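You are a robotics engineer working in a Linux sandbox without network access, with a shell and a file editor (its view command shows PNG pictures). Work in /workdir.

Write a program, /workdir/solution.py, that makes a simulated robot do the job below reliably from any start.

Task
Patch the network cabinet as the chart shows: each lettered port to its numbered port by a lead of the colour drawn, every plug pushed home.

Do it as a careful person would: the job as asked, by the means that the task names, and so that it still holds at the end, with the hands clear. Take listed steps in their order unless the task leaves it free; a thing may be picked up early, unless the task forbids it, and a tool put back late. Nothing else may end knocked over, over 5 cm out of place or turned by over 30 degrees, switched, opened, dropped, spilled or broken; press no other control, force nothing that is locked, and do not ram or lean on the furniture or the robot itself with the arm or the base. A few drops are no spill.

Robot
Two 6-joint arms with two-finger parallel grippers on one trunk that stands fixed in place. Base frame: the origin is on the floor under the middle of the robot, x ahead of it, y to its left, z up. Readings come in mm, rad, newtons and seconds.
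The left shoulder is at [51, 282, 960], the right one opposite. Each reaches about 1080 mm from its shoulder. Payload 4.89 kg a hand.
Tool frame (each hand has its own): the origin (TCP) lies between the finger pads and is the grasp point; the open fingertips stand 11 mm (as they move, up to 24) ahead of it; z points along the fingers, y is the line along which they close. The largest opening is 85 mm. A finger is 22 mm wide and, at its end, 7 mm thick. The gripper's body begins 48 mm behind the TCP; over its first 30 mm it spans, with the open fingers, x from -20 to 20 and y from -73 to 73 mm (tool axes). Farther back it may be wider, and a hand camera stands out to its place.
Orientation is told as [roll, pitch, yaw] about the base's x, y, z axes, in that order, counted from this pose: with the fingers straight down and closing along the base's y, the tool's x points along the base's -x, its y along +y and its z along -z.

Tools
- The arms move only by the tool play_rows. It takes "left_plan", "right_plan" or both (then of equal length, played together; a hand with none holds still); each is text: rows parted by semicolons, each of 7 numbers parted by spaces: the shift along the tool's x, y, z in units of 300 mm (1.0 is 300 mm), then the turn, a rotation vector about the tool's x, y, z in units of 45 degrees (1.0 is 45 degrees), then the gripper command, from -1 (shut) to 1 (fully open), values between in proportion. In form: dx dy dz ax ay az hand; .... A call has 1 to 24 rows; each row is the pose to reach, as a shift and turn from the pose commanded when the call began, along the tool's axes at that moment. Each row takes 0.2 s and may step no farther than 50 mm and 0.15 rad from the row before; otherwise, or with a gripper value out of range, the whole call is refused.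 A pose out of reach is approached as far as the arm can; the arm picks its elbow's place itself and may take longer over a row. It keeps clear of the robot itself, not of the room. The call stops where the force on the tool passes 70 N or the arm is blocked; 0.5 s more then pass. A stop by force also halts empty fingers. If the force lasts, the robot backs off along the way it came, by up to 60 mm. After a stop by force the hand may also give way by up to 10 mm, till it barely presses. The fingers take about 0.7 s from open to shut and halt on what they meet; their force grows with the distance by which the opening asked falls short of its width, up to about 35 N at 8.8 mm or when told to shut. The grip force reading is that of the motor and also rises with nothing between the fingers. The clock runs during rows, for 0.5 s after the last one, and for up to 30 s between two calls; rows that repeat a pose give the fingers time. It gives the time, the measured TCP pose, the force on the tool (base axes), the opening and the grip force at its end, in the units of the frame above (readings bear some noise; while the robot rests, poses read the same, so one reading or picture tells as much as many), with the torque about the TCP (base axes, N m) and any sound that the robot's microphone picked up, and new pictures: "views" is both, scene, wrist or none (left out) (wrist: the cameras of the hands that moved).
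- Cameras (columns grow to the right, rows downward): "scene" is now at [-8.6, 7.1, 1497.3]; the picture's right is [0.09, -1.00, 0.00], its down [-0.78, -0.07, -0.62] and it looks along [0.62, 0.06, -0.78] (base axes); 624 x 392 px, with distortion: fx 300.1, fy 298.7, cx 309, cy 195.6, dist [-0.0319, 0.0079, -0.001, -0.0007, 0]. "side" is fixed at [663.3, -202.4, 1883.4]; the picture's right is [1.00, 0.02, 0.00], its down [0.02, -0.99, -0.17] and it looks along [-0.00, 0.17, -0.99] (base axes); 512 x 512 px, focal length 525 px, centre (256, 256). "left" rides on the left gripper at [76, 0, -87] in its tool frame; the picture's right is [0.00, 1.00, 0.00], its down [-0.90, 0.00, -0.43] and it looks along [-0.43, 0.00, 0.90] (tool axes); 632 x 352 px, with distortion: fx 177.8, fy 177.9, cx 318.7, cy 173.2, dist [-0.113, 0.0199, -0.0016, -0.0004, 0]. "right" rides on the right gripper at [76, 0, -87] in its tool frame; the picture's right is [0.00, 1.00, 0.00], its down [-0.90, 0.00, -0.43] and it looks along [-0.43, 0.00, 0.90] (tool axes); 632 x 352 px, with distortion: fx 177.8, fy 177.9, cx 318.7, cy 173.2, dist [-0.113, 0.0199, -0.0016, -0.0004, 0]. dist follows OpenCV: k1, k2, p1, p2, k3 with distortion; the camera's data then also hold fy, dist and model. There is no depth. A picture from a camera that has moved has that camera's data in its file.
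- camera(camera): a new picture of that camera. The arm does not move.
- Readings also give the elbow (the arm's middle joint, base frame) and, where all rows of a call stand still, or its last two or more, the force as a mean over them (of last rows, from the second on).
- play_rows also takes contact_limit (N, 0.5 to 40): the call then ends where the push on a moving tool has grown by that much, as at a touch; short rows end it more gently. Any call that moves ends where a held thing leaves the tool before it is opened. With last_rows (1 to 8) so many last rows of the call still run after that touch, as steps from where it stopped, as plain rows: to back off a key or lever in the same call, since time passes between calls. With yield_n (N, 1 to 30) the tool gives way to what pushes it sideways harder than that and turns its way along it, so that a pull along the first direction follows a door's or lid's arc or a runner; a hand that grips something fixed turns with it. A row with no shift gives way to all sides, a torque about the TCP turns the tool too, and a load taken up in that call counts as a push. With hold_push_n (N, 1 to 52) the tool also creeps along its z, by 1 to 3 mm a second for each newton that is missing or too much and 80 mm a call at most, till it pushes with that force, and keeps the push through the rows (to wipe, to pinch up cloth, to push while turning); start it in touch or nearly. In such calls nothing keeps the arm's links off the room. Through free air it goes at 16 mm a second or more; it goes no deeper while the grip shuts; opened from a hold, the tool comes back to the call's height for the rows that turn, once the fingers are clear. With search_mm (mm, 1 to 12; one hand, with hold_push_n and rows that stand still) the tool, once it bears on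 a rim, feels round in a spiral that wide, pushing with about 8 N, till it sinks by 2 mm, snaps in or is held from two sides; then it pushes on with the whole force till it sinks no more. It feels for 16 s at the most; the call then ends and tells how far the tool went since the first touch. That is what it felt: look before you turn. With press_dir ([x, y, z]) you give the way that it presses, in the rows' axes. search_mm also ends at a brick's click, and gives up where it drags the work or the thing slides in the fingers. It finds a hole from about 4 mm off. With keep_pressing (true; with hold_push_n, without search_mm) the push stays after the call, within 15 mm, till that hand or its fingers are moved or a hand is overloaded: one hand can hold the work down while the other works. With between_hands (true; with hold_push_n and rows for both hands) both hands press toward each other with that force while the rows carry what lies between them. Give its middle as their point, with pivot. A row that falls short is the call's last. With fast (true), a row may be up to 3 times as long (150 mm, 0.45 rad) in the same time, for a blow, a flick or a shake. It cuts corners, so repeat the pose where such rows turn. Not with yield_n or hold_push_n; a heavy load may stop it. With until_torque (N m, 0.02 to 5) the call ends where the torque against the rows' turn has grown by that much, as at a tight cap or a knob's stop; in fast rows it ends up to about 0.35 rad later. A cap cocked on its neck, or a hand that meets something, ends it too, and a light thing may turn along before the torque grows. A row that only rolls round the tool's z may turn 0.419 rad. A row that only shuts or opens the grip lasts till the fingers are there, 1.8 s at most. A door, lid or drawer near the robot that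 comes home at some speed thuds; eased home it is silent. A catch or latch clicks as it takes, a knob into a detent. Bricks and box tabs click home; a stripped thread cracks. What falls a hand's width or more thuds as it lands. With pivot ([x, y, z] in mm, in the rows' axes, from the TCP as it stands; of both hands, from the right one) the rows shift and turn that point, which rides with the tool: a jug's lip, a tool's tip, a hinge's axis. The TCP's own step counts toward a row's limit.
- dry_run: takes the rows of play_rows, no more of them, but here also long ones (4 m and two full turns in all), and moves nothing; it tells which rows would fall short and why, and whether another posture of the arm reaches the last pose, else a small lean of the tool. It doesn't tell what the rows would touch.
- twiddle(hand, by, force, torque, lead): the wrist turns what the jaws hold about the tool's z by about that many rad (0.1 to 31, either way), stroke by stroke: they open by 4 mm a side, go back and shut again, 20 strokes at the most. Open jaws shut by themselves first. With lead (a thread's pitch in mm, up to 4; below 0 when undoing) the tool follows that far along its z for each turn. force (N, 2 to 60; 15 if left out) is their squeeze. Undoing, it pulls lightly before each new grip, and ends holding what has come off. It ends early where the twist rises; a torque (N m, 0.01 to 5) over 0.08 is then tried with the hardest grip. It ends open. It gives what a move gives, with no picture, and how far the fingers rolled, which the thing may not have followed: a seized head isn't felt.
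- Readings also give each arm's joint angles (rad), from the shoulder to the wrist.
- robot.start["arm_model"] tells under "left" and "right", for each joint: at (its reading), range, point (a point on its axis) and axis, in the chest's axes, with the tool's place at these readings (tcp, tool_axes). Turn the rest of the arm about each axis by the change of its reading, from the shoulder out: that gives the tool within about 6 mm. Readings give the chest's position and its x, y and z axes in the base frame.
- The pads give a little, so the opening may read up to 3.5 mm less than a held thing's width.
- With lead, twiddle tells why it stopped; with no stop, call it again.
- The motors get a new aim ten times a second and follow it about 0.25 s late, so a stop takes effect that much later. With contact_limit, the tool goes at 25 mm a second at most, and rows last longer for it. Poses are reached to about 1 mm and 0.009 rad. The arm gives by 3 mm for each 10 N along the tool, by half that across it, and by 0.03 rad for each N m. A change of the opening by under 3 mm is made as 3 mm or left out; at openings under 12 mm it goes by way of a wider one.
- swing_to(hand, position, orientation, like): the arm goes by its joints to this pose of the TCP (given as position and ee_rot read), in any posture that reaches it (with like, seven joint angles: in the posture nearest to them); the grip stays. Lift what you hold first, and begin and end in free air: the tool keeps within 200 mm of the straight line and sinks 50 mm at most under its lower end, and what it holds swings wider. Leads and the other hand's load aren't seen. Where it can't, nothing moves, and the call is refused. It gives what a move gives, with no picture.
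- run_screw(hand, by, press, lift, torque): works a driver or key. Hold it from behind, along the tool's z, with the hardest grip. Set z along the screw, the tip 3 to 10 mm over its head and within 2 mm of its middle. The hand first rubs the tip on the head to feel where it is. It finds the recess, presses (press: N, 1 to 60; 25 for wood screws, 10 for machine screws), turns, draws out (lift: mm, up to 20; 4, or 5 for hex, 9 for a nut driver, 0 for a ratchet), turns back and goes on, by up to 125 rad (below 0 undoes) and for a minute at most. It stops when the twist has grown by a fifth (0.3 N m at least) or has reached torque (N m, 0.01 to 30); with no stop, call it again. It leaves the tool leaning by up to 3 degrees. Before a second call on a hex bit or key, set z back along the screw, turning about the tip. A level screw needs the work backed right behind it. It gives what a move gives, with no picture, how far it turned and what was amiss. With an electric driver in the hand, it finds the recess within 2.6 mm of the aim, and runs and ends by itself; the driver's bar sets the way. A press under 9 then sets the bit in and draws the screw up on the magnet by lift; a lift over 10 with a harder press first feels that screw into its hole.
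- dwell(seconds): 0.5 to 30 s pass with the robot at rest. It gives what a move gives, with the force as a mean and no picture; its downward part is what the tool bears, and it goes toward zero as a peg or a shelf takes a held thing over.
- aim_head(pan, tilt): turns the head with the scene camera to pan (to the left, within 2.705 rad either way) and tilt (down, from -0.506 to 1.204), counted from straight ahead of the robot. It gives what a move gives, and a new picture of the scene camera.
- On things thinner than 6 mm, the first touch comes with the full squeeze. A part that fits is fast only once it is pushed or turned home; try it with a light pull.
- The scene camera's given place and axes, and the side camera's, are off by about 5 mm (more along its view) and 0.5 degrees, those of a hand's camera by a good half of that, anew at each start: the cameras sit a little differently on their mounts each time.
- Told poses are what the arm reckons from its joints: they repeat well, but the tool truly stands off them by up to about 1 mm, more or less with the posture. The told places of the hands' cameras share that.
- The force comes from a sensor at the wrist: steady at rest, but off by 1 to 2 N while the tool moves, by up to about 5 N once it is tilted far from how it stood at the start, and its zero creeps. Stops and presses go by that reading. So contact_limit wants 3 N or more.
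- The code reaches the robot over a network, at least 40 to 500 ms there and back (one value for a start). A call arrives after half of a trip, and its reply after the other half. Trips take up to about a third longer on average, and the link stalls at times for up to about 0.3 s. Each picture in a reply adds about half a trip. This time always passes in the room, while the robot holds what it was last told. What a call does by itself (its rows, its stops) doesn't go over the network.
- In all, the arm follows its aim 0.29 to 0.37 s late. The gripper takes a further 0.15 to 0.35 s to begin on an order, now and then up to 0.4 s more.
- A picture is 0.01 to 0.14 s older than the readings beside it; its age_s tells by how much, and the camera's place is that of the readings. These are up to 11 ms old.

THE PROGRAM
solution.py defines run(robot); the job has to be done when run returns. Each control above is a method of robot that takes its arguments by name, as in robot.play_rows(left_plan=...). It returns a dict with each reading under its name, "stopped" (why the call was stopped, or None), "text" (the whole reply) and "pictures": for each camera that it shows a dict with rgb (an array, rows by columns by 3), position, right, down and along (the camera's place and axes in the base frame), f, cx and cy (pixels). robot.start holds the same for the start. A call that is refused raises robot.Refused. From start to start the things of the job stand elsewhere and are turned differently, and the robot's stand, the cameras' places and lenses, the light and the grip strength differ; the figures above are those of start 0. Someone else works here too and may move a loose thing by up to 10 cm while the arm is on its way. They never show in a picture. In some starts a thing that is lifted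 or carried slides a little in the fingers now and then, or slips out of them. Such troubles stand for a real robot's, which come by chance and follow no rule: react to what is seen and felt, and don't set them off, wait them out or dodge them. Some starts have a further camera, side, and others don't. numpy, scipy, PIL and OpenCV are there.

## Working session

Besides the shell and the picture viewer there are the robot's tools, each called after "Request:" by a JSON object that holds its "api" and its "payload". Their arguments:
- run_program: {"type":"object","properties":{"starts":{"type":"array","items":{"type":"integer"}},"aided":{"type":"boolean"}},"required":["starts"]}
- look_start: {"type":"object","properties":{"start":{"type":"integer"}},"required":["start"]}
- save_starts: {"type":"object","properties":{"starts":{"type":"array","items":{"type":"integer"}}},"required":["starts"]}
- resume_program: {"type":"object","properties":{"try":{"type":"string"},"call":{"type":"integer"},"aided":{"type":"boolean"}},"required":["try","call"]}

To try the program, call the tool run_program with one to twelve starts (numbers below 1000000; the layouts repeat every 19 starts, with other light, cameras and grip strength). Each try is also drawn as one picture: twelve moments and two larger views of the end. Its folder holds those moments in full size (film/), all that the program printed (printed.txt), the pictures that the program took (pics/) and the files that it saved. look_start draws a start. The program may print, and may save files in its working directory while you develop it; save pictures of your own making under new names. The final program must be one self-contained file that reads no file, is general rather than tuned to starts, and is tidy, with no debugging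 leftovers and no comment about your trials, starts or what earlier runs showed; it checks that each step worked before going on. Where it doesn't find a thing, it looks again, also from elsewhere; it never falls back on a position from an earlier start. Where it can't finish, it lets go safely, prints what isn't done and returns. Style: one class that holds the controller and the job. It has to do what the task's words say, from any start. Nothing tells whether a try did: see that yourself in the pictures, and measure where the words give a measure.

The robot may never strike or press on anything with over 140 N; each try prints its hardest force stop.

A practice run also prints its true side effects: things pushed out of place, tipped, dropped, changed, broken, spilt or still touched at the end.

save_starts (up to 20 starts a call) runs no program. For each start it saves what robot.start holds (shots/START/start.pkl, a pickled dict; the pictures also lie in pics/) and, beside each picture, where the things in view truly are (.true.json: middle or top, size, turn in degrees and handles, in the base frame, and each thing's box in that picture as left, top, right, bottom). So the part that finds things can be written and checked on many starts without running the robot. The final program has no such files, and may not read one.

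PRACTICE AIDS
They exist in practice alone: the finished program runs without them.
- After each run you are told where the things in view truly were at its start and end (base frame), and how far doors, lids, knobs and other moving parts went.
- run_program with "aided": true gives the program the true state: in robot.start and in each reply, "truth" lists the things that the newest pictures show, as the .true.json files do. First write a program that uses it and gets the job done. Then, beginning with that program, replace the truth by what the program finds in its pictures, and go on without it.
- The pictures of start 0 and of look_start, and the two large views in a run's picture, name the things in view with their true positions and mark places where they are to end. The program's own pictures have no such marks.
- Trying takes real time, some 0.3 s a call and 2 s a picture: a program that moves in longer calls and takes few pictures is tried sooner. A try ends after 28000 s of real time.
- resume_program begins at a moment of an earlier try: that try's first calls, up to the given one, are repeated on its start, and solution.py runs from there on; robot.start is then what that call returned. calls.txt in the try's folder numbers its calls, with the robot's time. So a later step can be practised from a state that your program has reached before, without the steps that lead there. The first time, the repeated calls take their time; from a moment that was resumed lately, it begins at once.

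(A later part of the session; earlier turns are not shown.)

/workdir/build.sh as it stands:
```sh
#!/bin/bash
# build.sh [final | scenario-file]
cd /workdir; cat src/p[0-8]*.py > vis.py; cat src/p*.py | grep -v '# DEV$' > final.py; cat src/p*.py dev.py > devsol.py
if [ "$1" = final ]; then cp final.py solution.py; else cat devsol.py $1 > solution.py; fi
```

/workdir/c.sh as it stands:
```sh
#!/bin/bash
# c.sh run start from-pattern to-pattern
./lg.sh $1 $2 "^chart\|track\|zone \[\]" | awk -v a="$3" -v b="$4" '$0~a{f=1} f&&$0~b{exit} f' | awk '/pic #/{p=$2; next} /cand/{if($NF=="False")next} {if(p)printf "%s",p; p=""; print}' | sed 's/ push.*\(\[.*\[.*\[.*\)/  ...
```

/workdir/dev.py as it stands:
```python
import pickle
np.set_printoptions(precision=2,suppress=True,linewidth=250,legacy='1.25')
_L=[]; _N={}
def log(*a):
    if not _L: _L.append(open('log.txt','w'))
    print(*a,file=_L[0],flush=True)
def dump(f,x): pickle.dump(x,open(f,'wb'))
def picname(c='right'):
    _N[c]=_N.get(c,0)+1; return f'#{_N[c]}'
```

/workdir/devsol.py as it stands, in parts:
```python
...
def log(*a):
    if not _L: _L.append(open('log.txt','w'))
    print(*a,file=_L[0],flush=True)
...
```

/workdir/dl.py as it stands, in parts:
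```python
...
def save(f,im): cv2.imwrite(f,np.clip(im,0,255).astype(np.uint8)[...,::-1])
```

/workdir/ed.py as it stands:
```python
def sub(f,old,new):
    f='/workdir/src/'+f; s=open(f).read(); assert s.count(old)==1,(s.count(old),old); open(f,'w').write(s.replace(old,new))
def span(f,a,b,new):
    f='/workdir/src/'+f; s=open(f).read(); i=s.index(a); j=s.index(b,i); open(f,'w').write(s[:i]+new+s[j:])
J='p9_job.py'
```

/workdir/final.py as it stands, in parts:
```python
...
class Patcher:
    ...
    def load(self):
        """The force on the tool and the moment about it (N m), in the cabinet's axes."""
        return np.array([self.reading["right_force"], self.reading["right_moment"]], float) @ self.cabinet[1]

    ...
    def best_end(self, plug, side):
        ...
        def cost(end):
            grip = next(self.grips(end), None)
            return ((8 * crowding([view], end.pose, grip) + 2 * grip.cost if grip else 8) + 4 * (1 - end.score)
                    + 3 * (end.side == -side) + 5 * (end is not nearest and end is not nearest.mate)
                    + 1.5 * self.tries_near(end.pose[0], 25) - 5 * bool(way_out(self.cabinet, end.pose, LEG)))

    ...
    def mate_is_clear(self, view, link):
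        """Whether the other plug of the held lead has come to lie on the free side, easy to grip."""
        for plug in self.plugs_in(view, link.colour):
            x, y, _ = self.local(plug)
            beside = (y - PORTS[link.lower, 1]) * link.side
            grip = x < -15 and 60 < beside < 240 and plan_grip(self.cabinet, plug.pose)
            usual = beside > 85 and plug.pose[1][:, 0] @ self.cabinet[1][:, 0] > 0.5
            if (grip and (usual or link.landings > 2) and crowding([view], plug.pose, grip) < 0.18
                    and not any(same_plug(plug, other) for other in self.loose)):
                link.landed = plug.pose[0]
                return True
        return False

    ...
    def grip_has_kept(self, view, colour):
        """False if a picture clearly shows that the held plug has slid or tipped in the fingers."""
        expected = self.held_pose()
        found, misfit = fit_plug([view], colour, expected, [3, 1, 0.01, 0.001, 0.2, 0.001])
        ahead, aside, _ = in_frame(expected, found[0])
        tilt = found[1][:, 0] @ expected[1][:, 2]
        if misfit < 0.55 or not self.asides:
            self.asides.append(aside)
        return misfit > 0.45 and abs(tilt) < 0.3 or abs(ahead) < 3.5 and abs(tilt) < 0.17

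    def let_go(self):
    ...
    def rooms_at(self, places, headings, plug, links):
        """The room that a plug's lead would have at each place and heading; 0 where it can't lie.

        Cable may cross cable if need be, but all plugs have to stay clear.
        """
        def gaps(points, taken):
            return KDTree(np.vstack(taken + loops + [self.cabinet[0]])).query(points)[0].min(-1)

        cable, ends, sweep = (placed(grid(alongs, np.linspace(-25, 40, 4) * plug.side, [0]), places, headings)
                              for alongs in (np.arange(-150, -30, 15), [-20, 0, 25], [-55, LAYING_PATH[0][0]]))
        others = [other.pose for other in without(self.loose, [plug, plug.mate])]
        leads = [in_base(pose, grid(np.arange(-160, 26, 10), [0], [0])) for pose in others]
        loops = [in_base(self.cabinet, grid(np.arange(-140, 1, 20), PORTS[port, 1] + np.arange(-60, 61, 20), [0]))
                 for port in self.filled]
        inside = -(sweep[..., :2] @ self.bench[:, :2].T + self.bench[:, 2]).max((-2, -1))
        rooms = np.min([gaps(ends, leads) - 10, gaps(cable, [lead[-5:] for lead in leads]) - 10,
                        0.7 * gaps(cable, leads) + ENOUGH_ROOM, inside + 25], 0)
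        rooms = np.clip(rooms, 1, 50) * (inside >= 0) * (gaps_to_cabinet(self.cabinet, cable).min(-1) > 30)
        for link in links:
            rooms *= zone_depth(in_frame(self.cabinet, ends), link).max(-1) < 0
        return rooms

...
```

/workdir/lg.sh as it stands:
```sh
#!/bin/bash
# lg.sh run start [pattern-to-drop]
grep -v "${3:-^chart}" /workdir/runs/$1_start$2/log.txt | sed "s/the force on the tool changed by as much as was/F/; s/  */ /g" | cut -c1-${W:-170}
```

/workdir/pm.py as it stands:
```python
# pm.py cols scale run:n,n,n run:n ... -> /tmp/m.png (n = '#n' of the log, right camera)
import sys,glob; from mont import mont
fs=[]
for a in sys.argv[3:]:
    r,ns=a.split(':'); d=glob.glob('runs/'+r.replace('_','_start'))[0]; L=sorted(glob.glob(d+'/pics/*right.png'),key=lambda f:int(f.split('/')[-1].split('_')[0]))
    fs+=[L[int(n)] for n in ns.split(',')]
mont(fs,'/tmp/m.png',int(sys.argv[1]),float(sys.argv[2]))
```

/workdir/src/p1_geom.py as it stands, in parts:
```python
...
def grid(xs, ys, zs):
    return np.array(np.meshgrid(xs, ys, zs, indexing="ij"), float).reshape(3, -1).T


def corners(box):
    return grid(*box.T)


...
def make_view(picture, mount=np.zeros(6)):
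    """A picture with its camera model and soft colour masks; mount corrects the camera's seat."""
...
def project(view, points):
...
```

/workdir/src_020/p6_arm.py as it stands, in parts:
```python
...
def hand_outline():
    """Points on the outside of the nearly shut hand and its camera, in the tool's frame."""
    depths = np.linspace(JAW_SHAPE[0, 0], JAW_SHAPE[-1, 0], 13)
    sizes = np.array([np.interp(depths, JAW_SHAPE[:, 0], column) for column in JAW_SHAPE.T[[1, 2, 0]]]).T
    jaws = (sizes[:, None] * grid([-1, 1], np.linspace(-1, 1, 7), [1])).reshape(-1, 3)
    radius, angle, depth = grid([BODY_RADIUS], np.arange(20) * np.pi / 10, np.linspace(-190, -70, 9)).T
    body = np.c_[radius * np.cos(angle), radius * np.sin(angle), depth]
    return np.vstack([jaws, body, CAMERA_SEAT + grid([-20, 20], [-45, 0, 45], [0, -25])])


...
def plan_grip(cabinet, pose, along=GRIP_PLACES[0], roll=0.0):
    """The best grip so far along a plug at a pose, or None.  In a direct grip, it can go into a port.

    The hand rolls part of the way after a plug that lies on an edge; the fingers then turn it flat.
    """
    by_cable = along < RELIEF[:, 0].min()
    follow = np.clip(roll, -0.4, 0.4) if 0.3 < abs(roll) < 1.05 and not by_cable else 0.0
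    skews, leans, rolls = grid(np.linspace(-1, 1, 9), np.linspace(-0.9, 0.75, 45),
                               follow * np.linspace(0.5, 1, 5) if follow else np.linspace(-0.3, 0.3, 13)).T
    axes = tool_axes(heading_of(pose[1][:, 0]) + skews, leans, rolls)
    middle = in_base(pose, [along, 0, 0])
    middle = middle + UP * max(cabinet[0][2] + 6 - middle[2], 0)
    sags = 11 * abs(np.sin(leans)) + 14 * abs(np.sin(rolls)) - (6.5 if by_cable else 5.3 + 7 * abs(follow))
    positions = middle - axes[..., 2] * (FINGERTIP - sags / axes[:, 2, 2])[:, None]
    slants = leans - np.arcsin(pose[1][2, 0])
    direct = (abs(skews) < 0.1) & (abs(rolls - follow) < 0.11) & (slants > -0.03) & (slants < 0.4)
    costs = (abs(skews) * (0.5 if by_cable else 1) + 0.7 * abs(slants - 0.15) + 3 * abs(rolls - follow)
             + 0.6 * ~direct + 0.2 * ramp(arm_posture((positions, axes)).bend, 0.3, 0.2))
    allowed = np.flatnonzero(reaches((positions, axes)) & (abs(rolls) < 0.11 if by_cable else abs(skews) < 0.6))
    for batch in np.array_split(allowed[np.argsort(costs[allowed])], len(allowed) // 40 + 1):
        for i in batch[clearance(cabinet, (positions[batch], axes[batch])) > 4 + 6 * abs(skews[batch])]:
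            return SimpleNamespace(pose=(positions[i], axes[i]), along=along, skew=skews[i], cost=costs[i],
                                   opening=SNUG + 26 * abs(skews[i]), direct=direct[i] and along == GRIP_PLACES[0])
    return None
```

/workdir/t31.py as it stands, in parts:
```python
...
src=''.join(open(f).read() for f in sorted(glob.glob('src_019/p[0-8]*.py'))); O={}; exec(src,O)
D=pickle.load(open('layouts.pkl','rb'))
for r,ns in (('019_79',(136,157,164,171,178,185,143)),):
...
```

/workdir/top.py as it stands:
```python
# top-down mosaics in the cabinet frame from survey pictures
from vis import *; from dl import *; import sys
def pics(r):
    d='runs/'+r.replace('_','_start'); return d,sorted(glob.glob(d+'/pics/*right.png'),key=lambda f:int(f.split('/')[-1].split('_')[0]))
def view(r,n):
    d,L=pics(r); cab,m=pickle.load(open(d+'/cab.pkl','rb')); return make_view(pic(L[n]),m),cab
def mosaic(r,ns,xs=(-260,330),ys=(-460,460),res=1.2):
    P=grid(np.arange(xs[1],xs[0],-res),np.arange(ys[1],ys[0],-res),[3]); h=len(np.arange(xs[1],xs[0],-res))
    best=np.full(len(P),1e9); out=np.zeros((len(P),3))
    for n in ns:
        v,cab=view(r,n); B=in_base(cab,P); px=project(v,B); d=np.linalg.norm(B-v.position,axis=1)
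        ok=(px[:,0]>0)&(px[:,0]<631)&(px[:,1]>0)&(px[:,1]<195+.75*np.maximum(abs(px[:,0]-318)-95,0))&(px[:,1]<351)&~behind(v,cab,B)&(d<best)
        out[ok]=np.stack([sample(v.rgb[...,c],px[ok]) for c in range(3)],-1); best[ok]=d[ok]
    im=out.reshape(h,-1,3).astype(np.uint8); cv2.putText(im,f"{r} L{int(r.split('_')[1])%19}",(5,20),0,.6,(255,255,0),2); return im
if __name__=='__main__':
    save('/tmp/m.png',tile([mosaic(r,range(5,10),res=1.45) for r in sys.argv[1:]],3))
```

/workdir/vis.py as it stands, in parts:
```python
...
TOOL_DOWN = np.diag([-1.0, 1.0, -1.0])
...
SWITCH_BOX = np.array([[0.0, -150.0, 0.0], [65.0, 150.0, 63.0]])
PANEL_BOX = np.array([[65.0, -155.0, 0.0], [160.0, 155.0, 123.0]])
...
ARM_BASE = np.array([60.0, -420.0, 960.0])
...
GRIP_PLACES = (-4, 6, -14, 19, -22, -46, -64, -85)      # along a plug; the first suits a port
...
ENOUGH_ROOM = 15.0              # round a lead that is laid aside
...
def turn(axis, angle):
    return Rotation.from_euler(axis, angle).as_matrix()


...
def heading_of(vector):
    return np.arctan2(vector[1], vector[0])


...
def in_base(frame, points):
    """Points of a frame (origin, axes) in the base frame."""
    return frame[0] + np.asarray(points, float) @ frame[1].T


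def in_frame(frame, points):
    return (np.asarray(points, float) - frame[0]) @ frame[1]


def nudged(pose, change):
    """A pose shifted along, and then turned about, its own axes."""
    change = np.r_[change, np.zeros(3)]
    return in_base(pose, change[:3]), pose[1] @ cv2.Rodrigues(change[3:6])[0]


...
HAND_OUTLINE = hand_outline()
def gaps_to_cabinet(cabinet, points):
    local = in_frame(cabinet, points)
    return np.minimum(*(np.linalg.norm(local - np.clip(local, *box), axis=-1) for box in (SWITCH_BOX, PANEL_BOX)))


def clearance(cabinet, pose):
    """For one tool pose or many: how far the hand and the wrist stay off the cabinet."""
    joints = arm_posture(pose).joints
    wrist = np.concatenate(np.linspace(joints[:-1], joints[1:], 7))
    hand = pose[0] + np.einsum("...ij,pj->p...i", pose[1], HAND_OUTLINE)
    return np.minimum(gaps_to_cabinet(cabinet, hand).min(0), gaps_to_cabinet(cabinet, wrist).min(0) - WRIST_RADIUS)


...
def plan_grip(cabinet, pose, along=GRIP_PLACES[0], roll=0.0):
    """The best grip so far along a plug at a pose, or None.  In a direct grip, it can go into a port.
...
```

```bash
cd /workdir && python3 - <<'EOF'
import glob,re,collections
S=collections.defaultdict(list)
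for f in sorted(glob.glob('runs/01[1-9]_*/log.txt')+glob.glob('runs/02*/log.txt')):
    L=open(f).read().split('\n')
    for i,l in enumerate(L):
        m=re.match(r'  grip (\S+) along (\S+) skew (\S+) \[.*\] (\S+) (\w+) short (\S+)',l)
        if m:
            w,a,s,n=map(float,m.groups()[:4])
            if a!=-4 or s or n<-0.1: S[(a,abs(s))].append(f'{w:.0f}@{n:.1f}')
for k in sorted(S): print(k,' '.join(S[k]))
EOF
./c.sh 019 77 "LOWER 6" "UPPER" | cut -c1-700 | sed -n 3p; python3 pm.py 3 0.7 020_96:76,78,83 020_111:64,67,69 020_101:14,15 020_111:76
```

```text
(-85.0, 0.0) 3@0.1 3@0.1
(-64.0, 0.0) 2@0.0
(-64.0, 0.75) 3@-0.4 3@-0.5
(-64.0, 1.0) 0@-0.4 0@-0.4
(-60.0, 0.75) 2@-0.4 3@-0.4
(-46.0, 0.0) 3@0.2 3@0.1 3@0.1 3@0.1 0@0.2 3@0.2
(-46.0, 0.75) 2@-0.3
(-46.0, 1.0) 47@-0.4 0@-0.3
(-38.0, 0.75) 38@-0.3 38@-0.3
(-22.0, 0.0) 14@-0.2 14@0.1 14@-0.3
(-14.0, 0.0) 14@0.2 13@0.1 14@0.4 21@0.1 14@0.1
(-14.0, 0.25) 15@-0.1
(-14.0, 0.5) 15@-0.2
(-4.0, 0.0) 14@-0.1 14@-0.5 14@-0.3 14@-0.4 14@-0.3 14@-0.1 14@-0.3
(-4.0, 0.25) 26@-0.5 15@-0.4 14@-0.5 14@-0.4 14@-0.3 14@0.1 14@-0.3 15@-0.2 14@0.1 14@0.1 14@-0.3 14@-0.2 15@-0.4 15@-0.3 15@-0.2 14@0.1
(-4.0, 0.5) 15@-0.3 15@-0.3 0@-0.2 14@0.4 14@0.4 14@0.4 16@-0.2
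(6.0, 0.0) 21@-0.1 14@0.0 14@0.1 14@0.1 14@0.1 21@0.4 14@0.1 15@0.2 18@0.1 18@0.1 18@0.1 18@0.1 14@0.0 14@-0.0 14@0.1
(6.0, 0.25) 14@-0.5 14@-0.5 12@-0.7
(19.0, 0.0) 18@0.1 21@0.1 14@-0.0 14@0.2 14@0.3 14@0.0 14@0.1 14@0.1
PARK yellow [119 233 0] 1050.9;#89 fit [-22.9 -204.4 6.6] [-0.02 1.26] roll -0.02; grip 14 along 6 skew 0 [6 -0 20.4] 0 False short 0.1 crowd 0; stage -1 [119 233];#90 mate 6 -35;#93 cand [77 -216] 1 side -1 (False, 1.88, 0) True; cand [121 -222] 1 side 1 (False, 1.96, 0.04) True;#95 fit [77 -215.5 5.4] [-0.02 1.41] roll -0.01; grip 2.5 along -46 skew 0.75 [-46.2 -0 18 ] -0.34 False short -0.3 crowd 0; stage -1 [-42 234];
```

View /tmp/m.png

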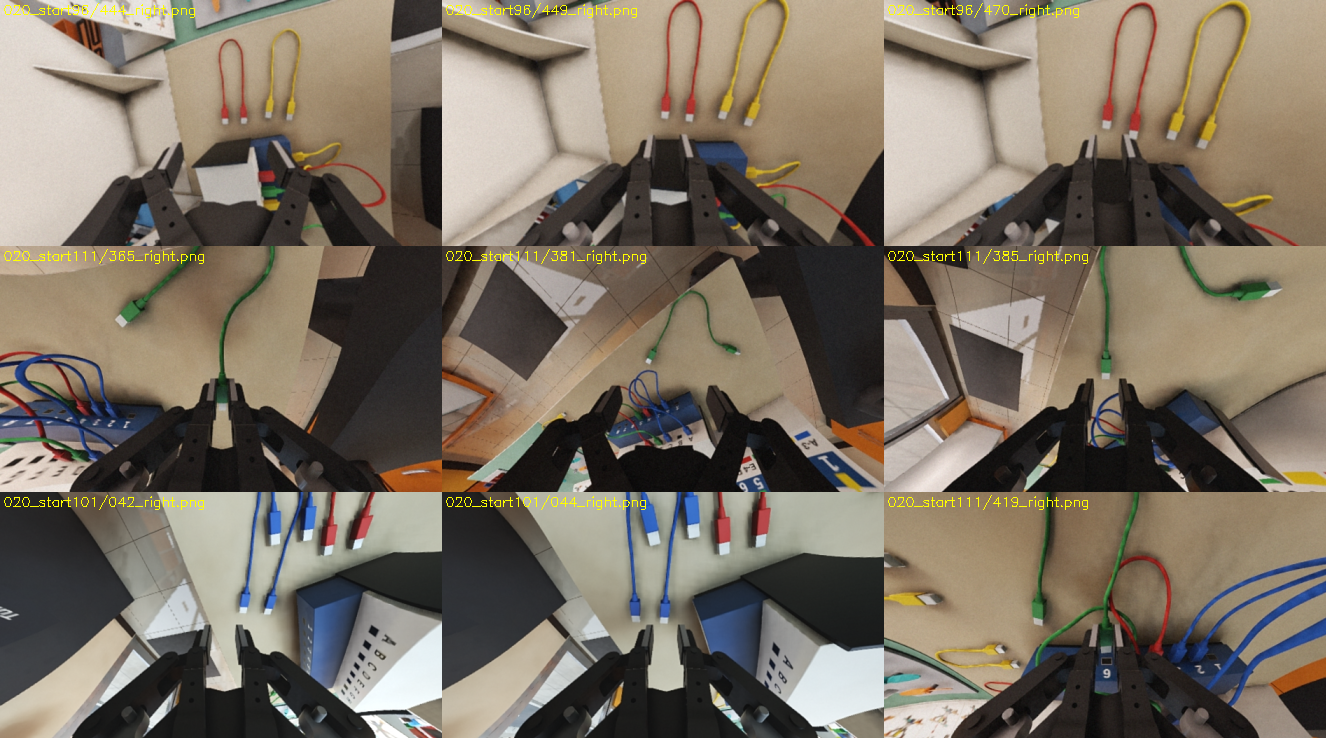

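```bash
cd /workdir && grep -n "" runs/020_start101/calls.txt | sed -n 45,50p | cut -c1-260; cat > t32.py <<'EOF'
from vis import *; import pickle
cab,m=pickle.load(open('runs/020_start101/cab.pkl','rb'))
pose=in_base(cab,[-41,146.3,6]),cab[1]@turn('z',-2.05)
for al in (-4,-14):
    g=plan_grip(cab,pose,al)
    print(in_frame(cab,g.pose[0]).round(1),Rotation.from_matrix(cab[1].T@g.pose[1]@TOOL_DOWN).as_euler('ZXY').round(2),[round(float(clearance(cab,nudged(g.pose,[0,0,-d]))),1) for d in (0,8.7,15)])
    P=in_base(g.pose,HAND_OUTLINE); i=gaps_to_cabinet(cab,P).argmin(); print(HAND_OUTLINE[i],in_frame(cab,P[i]).round())
D=pickle.load(open('layouts.pkl','rb'))
for L,(r,cab,P) in sorted(D.items()):
    s=''
    for c,p in P:
        p=(np.r_[p[0][:2],cab[0][2]+6],p[1])
        if c==0 and in_frame(cab,p[0])[1]<0:
            G=[g for g in (plan_grip(cab,p,a) for a in GRIP_PLACES) if g]
            g=min(G,key=lambda g:g.cost+.2*GRIP_PLACES.index(g.along)+(not g.direct),default=None)
            s+=f' | {g.along} sk{g.skew} lean{np.arcsin(g.pose[1][2,0]):.2f} c{g.cost:.1f} gap{clearance(cab,g.pose):.0f}' if g else ' | none'
    print(L,s)
EOF
python3 t32.py
```

```text
45:45 103.6 s play_rows
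46:46 103.8 s camera
47:47 109.9 s play_rows
48:48 110.1 s camera
49:49 114.3 s play_rows
50:50 114.5 s camera
[-38.4 156.1  28. ] [-2.05  0.1  -0.26] [4.6, 7.6, 9.3]
[-14.77777778  45.16666667 -29.        ] [ -4. 131.  64.]
[-35.7 161.1  26.7] [-2.05  0.1  -0.07] [4.2, 8.2, 9.1]
[-14.77777778  45.16666667 -29.        ] [ -4. 131.  61.]
0  | -4 sk0.5 lean0.40 c2.1 gap7 | -4 sk0.25 lean0.30 c1.2 gap15
1  | -46 sk0.75 lean0.49 c1.4 gap12 | -46 sk1.0 lean0.67 c2.0 gap11
2  | -4 sk0.0 lean0.52 c1.2 gap5 | -4 sk0.5 lean0.43 c2.4 gap9
3  | -4 sk0.0 lean0.30 c1.2 gap4 | -64 sk0.75 lean0.83 c1.7 gap15
4  | 6 sk0.25 lean0.56 c1.5 gap6 | none
5  | -4 sk-0.5 lean-0.53 c1.4 gap14 | -4 sk-0.5 lean-0.70 c2.0 gap34
6  | -4 sk0.0 lean0.26 c0.9 gap9 | -4 sk0.0 lean0.38 c1.0 gap14
7  | -4 sk0.0 lean-0.15 c0.3 gap32 | -4 sk-0.5 lean-0.68 c1.5 gap67
8  | -4 sk0.0 lean0.30 c1.5 gap4 | -4 sk0.0 lean0.34 c0.9 gap9
9  | -4 sk0.25 lean0.47 c2.1 gap7 | none
10  | -4 sk0.0 lean-0.15 c0.3 gap60 | -4 sk0.0 lean-0.15 c1.4 gap78
11  | -4 sk0.0 lean-0.04 c1.1 gap4 | -4 sk0.0 lean-0.04 c0.1 gap30
13  | 6 sk0.0 lean0.00 c0.4 gap18 | -4 sk0.0 lean0.11 c1.4 gap4
14  | -4 sk0.0 lean-0.11 c1.2 gap51 | -4 sk-0.5 lean-0.55 c2.0 gap70
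15  | -4 sk0.0 lean0.11 c1.6 gap8 | -14 sk0.5 lean0.36 c2.3 gap8
16  | -4 sk0.0 lean0.00 c1.6 gap4 | -46 sk1.0 lean0.49 c1.5 gap10
18  | -64 sk1.0 lean0.79 c1.8 gap15 | none
```

```bash
cd /workdir && sed -n 28,42p runs/020_start101/calls.txt; grep -n "pic #1[345]" runs/020_start101/log.txt; cat > solution.py <<'EOF'
def run(robot):
    print(robot.start["text"][:900])
    r = robot.dwell(seconds=1)
    print(r["right_force"], r["right_moment"])
    robot.camera(camera="right")
EOF
```

```text
28 59.9 s play_rows
29 60.1 s camera
30 64.2 s play_rows
31 64.4 s camera
32 70.8 s play_rows
33 71.0 s camera
34 75.2 s play_rows
35 75.3 s camera
36 78.5 s play_rows
37 80.5 s play_rows
38 81.9 s play_rows
39 83.3 s play_rows
40 90.4 s play_rows
41 96.7 s play_rows
42 96.8 s camera
20:  pic #13 [-33. 204. 213.]
26:  pic #14 [-111.  186.  111.]
27:  pic #15 [-37. 155.  85.]
338:  pic #130 [-66.  -1. 171.]
339:  pic #131 [-73. -17. 161.]
340:  pic #132 [-59.  -0. 156.]
341:  pic #133 [-74.  17. 160.]
```

Request:
{"api": "resume_program", "payload": {"try": "020_start101", "call": 37}}

```text
start 101: the program ran to its end; ended at 83 s after 2 calls; force stops 0; side effects: wnw cabinet is still touched; picture: runs/021_start101/film.png
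truly, at the start (base frame, mm): blue patch lead middle [395.0, -98.0, 745.0]; blue plug middle [477.0, -158.0, 748.0], turned -113.0 degrees; blue plug middle [495.0, -118.0, 748.0], turned -113.0 degrees; yellow patch lead middle [896.0, -202.0, 746.0]; yellow plug middle [796.0, -221.0, 748.0], turned 88.0 degrees; yellow plug middle [799.0, -177.0, 748.0], turned 88.0 degrees; blue patch lead middle [289.0, -58.0, 745.0]; blue plug middle [384.0, -94.0, 748.0], turned -97.0 degrees; blue plug middle [391.0, -51.0, 748.0], turned -98.0 degrees; green patch lead middle [974.0, -177.0, 745.0]; green plug middle [879.0, -144.0, 748.0], turned 56.0 degrees; green plug middle [901.0, -106.0, 748.0], turned 58.0 degrees; red patch lead middle [323.0, 8.0, 745.0]; red plug middle [419.0, -22.0, 748.0], turned -95.0 degrees; red plug middle [423.0, 22.0, 748.0], turned -95.0 degrees; yellow patch lead middle [938.0, -60.0, 745.0]
truly, at the end (base frame, mm): blue patch lead middle [395.0, -98.0, 745.0]; blue plug middle [477.0, -158.0, 748.0], turned -113.0 degrees; blue plug middle [495.0, -118.0, 748.0], turned -113.0 degrees; yellow patch lead middle [896.0, -202.0, 746.0]; yellow plug middle [796.0, -221.0, 748.0], turned 88.0 degrees; yellow plug middle [799.0, -177.0, 748.0], turned 88.0 degrees; blue patch lead middle [289.0, -58.0, 745.0]; blue plug middle [384.0, -94.0, 748.0], turned -97.0 degrees; blue plug middle [391.0, -51.0, 748.0], turned -98.0 degrees; green patch lead middle [974.0, -177.0, 745.0]; green plug middle [879.0, -144.0, 748.0], turned 56.0 degrees; green plug middle [901.0, -106.0, 748.0], turned 58.0 degrees; red patch lead middle [323.0, 8.0, 745.0]; red plug middle [419.0, -22.0, 748.0], turned -95.0 degrees; red plug middle [423.0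, 22.0, 748.0], turned -95.0 degrees; yellow patch lead middle [938.0, -60.0, 745.0]
t: 80.5
left_position: [629.7, 289.4, 1640.0]
left_ee_rot: [-0.002, -1.4, 0.002]
left_force: [3.2, -1.9, -5.0]
left_moment: [-0.1, -0.5, 0.24]
left_gripper_width: 85.2
left_gripper_force: 0.1
left_joint angles: [-0.01, -0.059, 0.0, 1.1, 2.438, 1.559, -0.002]
left_elbow: [35.0, 412.9, 1384.0]
right_position: [482.0, -115.1, 778.6]
right_ee_rot: [0.103, -0.228, -0.436]
right_force: [-1.4, -2.1, -1.0]
right_moment: [0.14, -0.12, 0.02]
right_gripper_width: 21.2
right_gripper_force: 0.1
right_joint angles: [0.415, 0.45, 0.0, 2.238, 2.918, 1.674, 0.827]
right_elbow: [226.9, -338.9, 1343.1]
right joints allow a turn about the tool's z of: [2.094, -3.84]
chest position: [0.0, -0.0, 959.9]
chest axes: [[1.0, 0.0, 0.0], [0.0, 1.0, 0.0001], [0.0, -0.0001, 1.0]]
head pan, tilt: [0.002, 0.848]
stopped in row 7 (right hand): the force on the tool changed by as much as was asked; the commanded pose now
[-1.4, -1.8, -0.6] [0.16, -0.16, 0.01]
```

```bash
cd /workdir && ./build.sh; python3 -c "
from PIL import Image; import glob
a=Image.open(glob.glob('runs/021_start101/pics/*right.png')[-1]).resize((1100,613),Image.BICUBIC); b=Image.open('runs/021_start101/film.png').crop((100,680,450,950)).resize((795,613),Image.BICUBIC)
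W=Image.new('RGB',(1895,613)); W.paste(a,(0,0)); W.paste(b,(1100,0)); W.resize((1500,485)).save('/tmp/m.png')"
```

```text
(no output)
```

View /tmp/m.png

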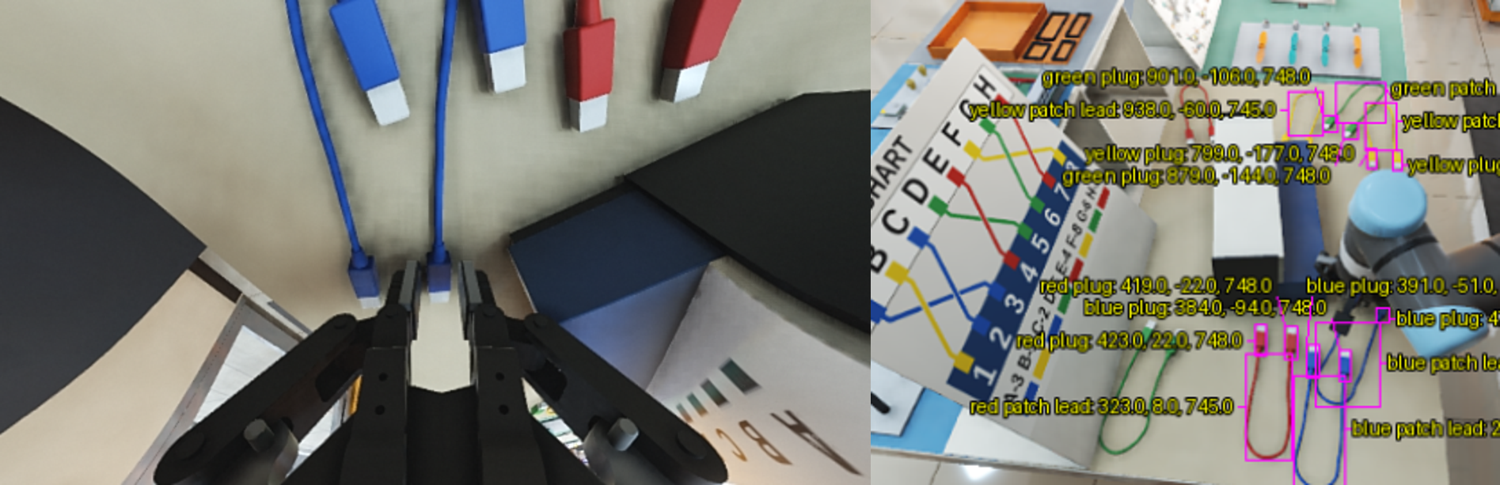

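```bash
cd /workdir && cat > t33.py <<'EOF'
from top import *
cab,m=pickle.load(open('runs/020_start101/cab.pkl','rb')); ims=[]
for v in (make_view(pic(glob.glob('runs/021_start101/pics/*right.png')[-1]),m),view('020_101',14)[0]):
    im=cv2.resize(np.clip(v.rgb*1.5,0,255).astype(np.uint8),None,fx=2,fy=2,interpolation=cv2.INTER_CUBIC)
    for box in (SWITCH_BOX,PANEL_BOX):
        C=corners(box)
        for a,b in combinations(C,2):
            if (a!=b).sum()==1:
                P=in_base(cab,np.linspace(a,b,60)); ok=((P-v.position)@v.axes[2])>30
                for p in project(v,P)[ok]: cv2.circle(im,tuple(np.int32(2*p+.5)),1,(255,0,255),-1)
    ims.append(im[150:700,560:1264])
save('/tmp/m.png',np.hstack(ims))
tool=np.array([482.0,-115.1,778.6]),turn('xyz',[0.103,-0.228,-0.436])@TOOL_DOWN
E=in_frame(tool,in_base(cab,grid([0],np.arange(110,151,8),[63]))); print(E.round())
EOF
python3 t33.py
```

```text
[[-29.  58. -15.]
 [-22.  55. -17.]
 [-15.  51. -19.]
 [ -8.  48. -21.]
 [ -1.  44. -23.]
 [  6.  40. -25.]]
```

View /tmp/m.png

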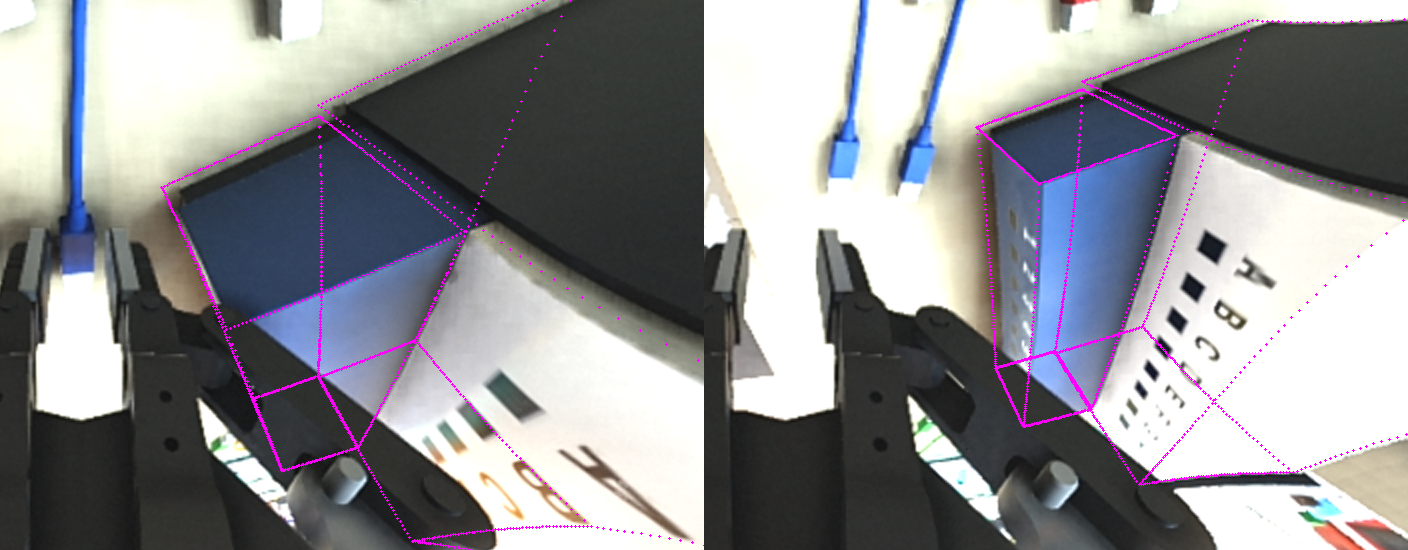

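```bash
cd /workdir && python3 - <<'EOF'
from ed import *
sub('p6_arm.py',"""    jaws = (sizes[:, None] * grid([-1, 1], np.linspace(-1, 1, 7), [1])).reshape(-1, 3)
""","""    ring = np.vstack([grid([-1, 1], np.linspace(-1, 1, 7), [1]), grid([-0.5, 0, 0.5], [-1, 1], [1])])
    jaws = (sizes[:, None] * ring).reshape(-1, 3)
""")
sub('p6_arm.py',"JAW_SHAPE[-1, 0], 13)","JAW_SHAPE[-1, 0], 18)")
sub('p6_arm.py',"abs(skews) * (0.5 if by_cable else 1) +","abs(skews) * (0.5 + 2.5 * abs(leans) if by_cable else 1) +")
sub(J,"        return misfit > 0.45 and abs(tilt) < 0.3 or abs(ahead) < 3.5 and abs(tilt) < 0.17\n",
"""        slid, tipped = abs(ahead) > 3.5, abs(tilt) > 0.17
        return not (slid and tipped if misfit > 0.45 else slid or tipped)
""")
sub(J,"usual = beside > 85 and","usual = beside > 78 and")
sub(J,"0.7 * gaps(cable, leads) + ENOUGH_ROOM, inside + 25], 0)","0.7 * gaps(cable, leads) + ENOUGH_ROOM, 0.7 * inside + ENOUGH_ROOM], 0)")
sub(J,"+ 3 * (end.side == -side) +","+ 3 * (end.side == -side or not (grip and grip.direct)) +")
EOF
./build.sh; time python3 t32.py
```

```text
[-44.8 139.1  27. ] [-2.05  0.    0.53] [4.2, 9.3, 12.6]
[ 15.55555556  47.         -32.        ] [ -4. 115.  62.]
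[-28.  171.3  26.7] [-2.05  0.   -0.6 ] [4.3, 8.4, 10.6]
[-15.55555556  47.         -32.        ] [ 16. 154.  62.]
0  | -4 sk0.5 lean0.43 c2.4 gap11 | -4 sk0.25 lean0.30 c1.2 gap10
1  | -14 sk0.25 lean0.21 c2.2 gap6 | -46 sk1.0 lean0.67 c3.7 gap11
2  | -4 sk0.0 lean0.52 c1.2 gap5 | -4 sk0.5 lean0.43 c2.4 gap9
3  | -4 sk0.0 lean0.30 c1.2 gap4 | -22 sk0.25 lean0.39 c2.3 gap7
4  | 6 sk0.25 lean0.56 c1.5 gap6 | none
5  | -4 sk-0.5 lean-0.53 c1.4 gap10 | -4 sk-0.5 lean-0.70 c2.0 gap34
6  | -4 sk0.0 lean0.26 c0.9 gap9 | -4 sk0.0 lean0.38 c1.0 gap14
7  | -4 sk0.0 lean-0.15 c0.3 gap32 | -4 sk-0.5 lean-0.68 c1.5 gap67
8  | -4 sk0.0 lean0.30 c1.5 gap4 | -4 sk0.0 lean0.34 c0.9 gap9
9  | -4 sk0.25 lean0.47 c2.1 gap7 | none
10  | -4 sk0.0 lean-0.15 c0.3 gap60 | -4 sk0.0 lean-0.15 c1.4 gap78
11  | -4 sk0.0 lean-0.04 c1.1 gap4 | -4 sk0.0 lean-0.04 c0.1 gap30
13  | 6 sk0.0 lean0.00 c0.4 gap18 | -4 sk0.0 lean0.11 c1.4 gap4
14  | -4 sk0.0 lean-0.11 c1.2 gap51 | -4 sk-0.5 lean-0.55 c2.0 gap70
15  | -4 sk0.0 lean0.11 c1.6 gap8 | -14 sk0.5 lean0.36 c2.3 gap8
16  | -4 sk0.0 lean0.00 c1.6 gap4 | -64 sk0.75 lean0.53 c2.5 gap10
18  | -64 sk0.75 lean0.67 c3.2 gap11 | none
real	0m5.817s
user	0m5.472s
sys	0m0.369s
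```

```bash
cd /workdir && cat > t34.py <<'EOF'
from vis import *; import pickle
D=pickle.load(open('layouts.pkl','rb'))
for L,(r,cab,P) in sorted(D.items()):
    R=[p for c,p in P if c==0 and in_frame(cab,p[0])[1]<0]
    print(L,'cab',cab[0][:2].round(),round(heading_of(cab[1][:,0]),2),[(p[0][:2].round().tolist(),in_frame(cab,p[0])[:2].round().tolist(),round(heading_of(cab[1].T@p[1][:,0]),1),round(np.linalg.norm((p[0]-ARM_BASE)[:2]))) for p in sorted(R,key=lambda p:np.linalg.norm(p[0]-ARM_BASE))][:1])
cab=D[18][1]
for x in range(260,20,-30):
    s=''
    for y in range(-190,-300,-20):
        p=in_base(cab,[x,y,6]),cab[1]@turn('z',1.7)
        g=next(filter(None,(plan_grip(cab,p,a) for a in GRIP_PLACES)),None); s+=f'{g.along:4d}/{g.cost:.1f}' if g else '       -'
    print(x,s)
EOF
time python3 t34.py 2>&1 | sed 's/np.float64//g'
```

```text
0 cab [688.  54.] 1.57 [([913.0, 74.0], [21.0, -225.0], (1.9), 986)]
1 cab [665.  46.] 1.7 [([867.0, 150.0], [78.0, -214.0], (1.4), 988)]
2 cab [625.  12.] 1.5 [([856.0, 193.0], [198.0, -218.0], (2.0), 1005)]
3 cab [659.  91.] 1.75 [([864.0, 159.0], [29.0, -214.0], (1.6), 991)]
4 cab [655. -25.] 1.8 [([853.0, 230.0], [203.0, -252.0], (1.2), 1026)]
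5 cab [642. -45.] 0.84 [([945.0, 7.0], [242.0, -191.0], (1.1), 983)]
6 cab [636. -66.] 1.63 [([868.0, 121.0], [173.0, -243.0], (1.7), 973)]
7 cab [705. -18.] 0.95 [([939.0, -84.0], [83.0, -228.0], (1.0), 941)]
8 cab [612.  73.] 1.63 [([858.0, 159.0], [71.0, -251.0], (1.9), 986)]
9 cab [664.  60.] 1.81 [([877.0, 193.0], [78.0, -239.0], (1.9), 1021)]
10 cab [676. -83.] 1.23 [([941.0, -116.0], [56.0, -261.0], (0.7), 932)]
11 cab [631. -78.] 1.42 [([751.0, 122.0], [216.0, -88.0], (1.9), 878)]
13 cab [656. -35.] 1.65 [([741.0, 189.0], [215.0, -102.0], (1.8), 913)]
14 cab [690. -85.] 0.8 [([985.0, -144.0], [164.0, -251.0], (1.1), 965)]
15 cab [626.   7.] 1.47 [([871.0, 138.0], [155.0, -230.0], (1.3), 984)]
16 cab [635.  -2.] 1.34 [([870.0, 101.0], [155.0, -205.0], (1.6), 963)]
18 cab [632.  30.] 1.49 [([845.0, 195.0], [181.0, -199.0], (1.8), 997)]
260    6/1.9       -       -       -       -       -
230        -       -       -       -       -       -
200        -       -       -       -       -       -
170  -64/2.8 -46/2.8 -14/2.1  -4/1.9  -4/1.9  -4/2.3
140  -64/2.2 -14/1.7  -4/1.6  -4/1.5  -4/1.4  -4/1.6
110  -14/2.2  -4/1.6  -4/1.3  -4/1.1  -4/1.1  -4/1.1
80   -4/1.5  -4/1.2  -4/0.9  -4/0.9  -4/1.0  -4/1.0
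50   -4/1.1  -4/0.4  -4/0.8  -4/0.8  -4/0.9  -4/1.0
real	0m4.704s
user	0m4.212s
sys	0m0.603s
```

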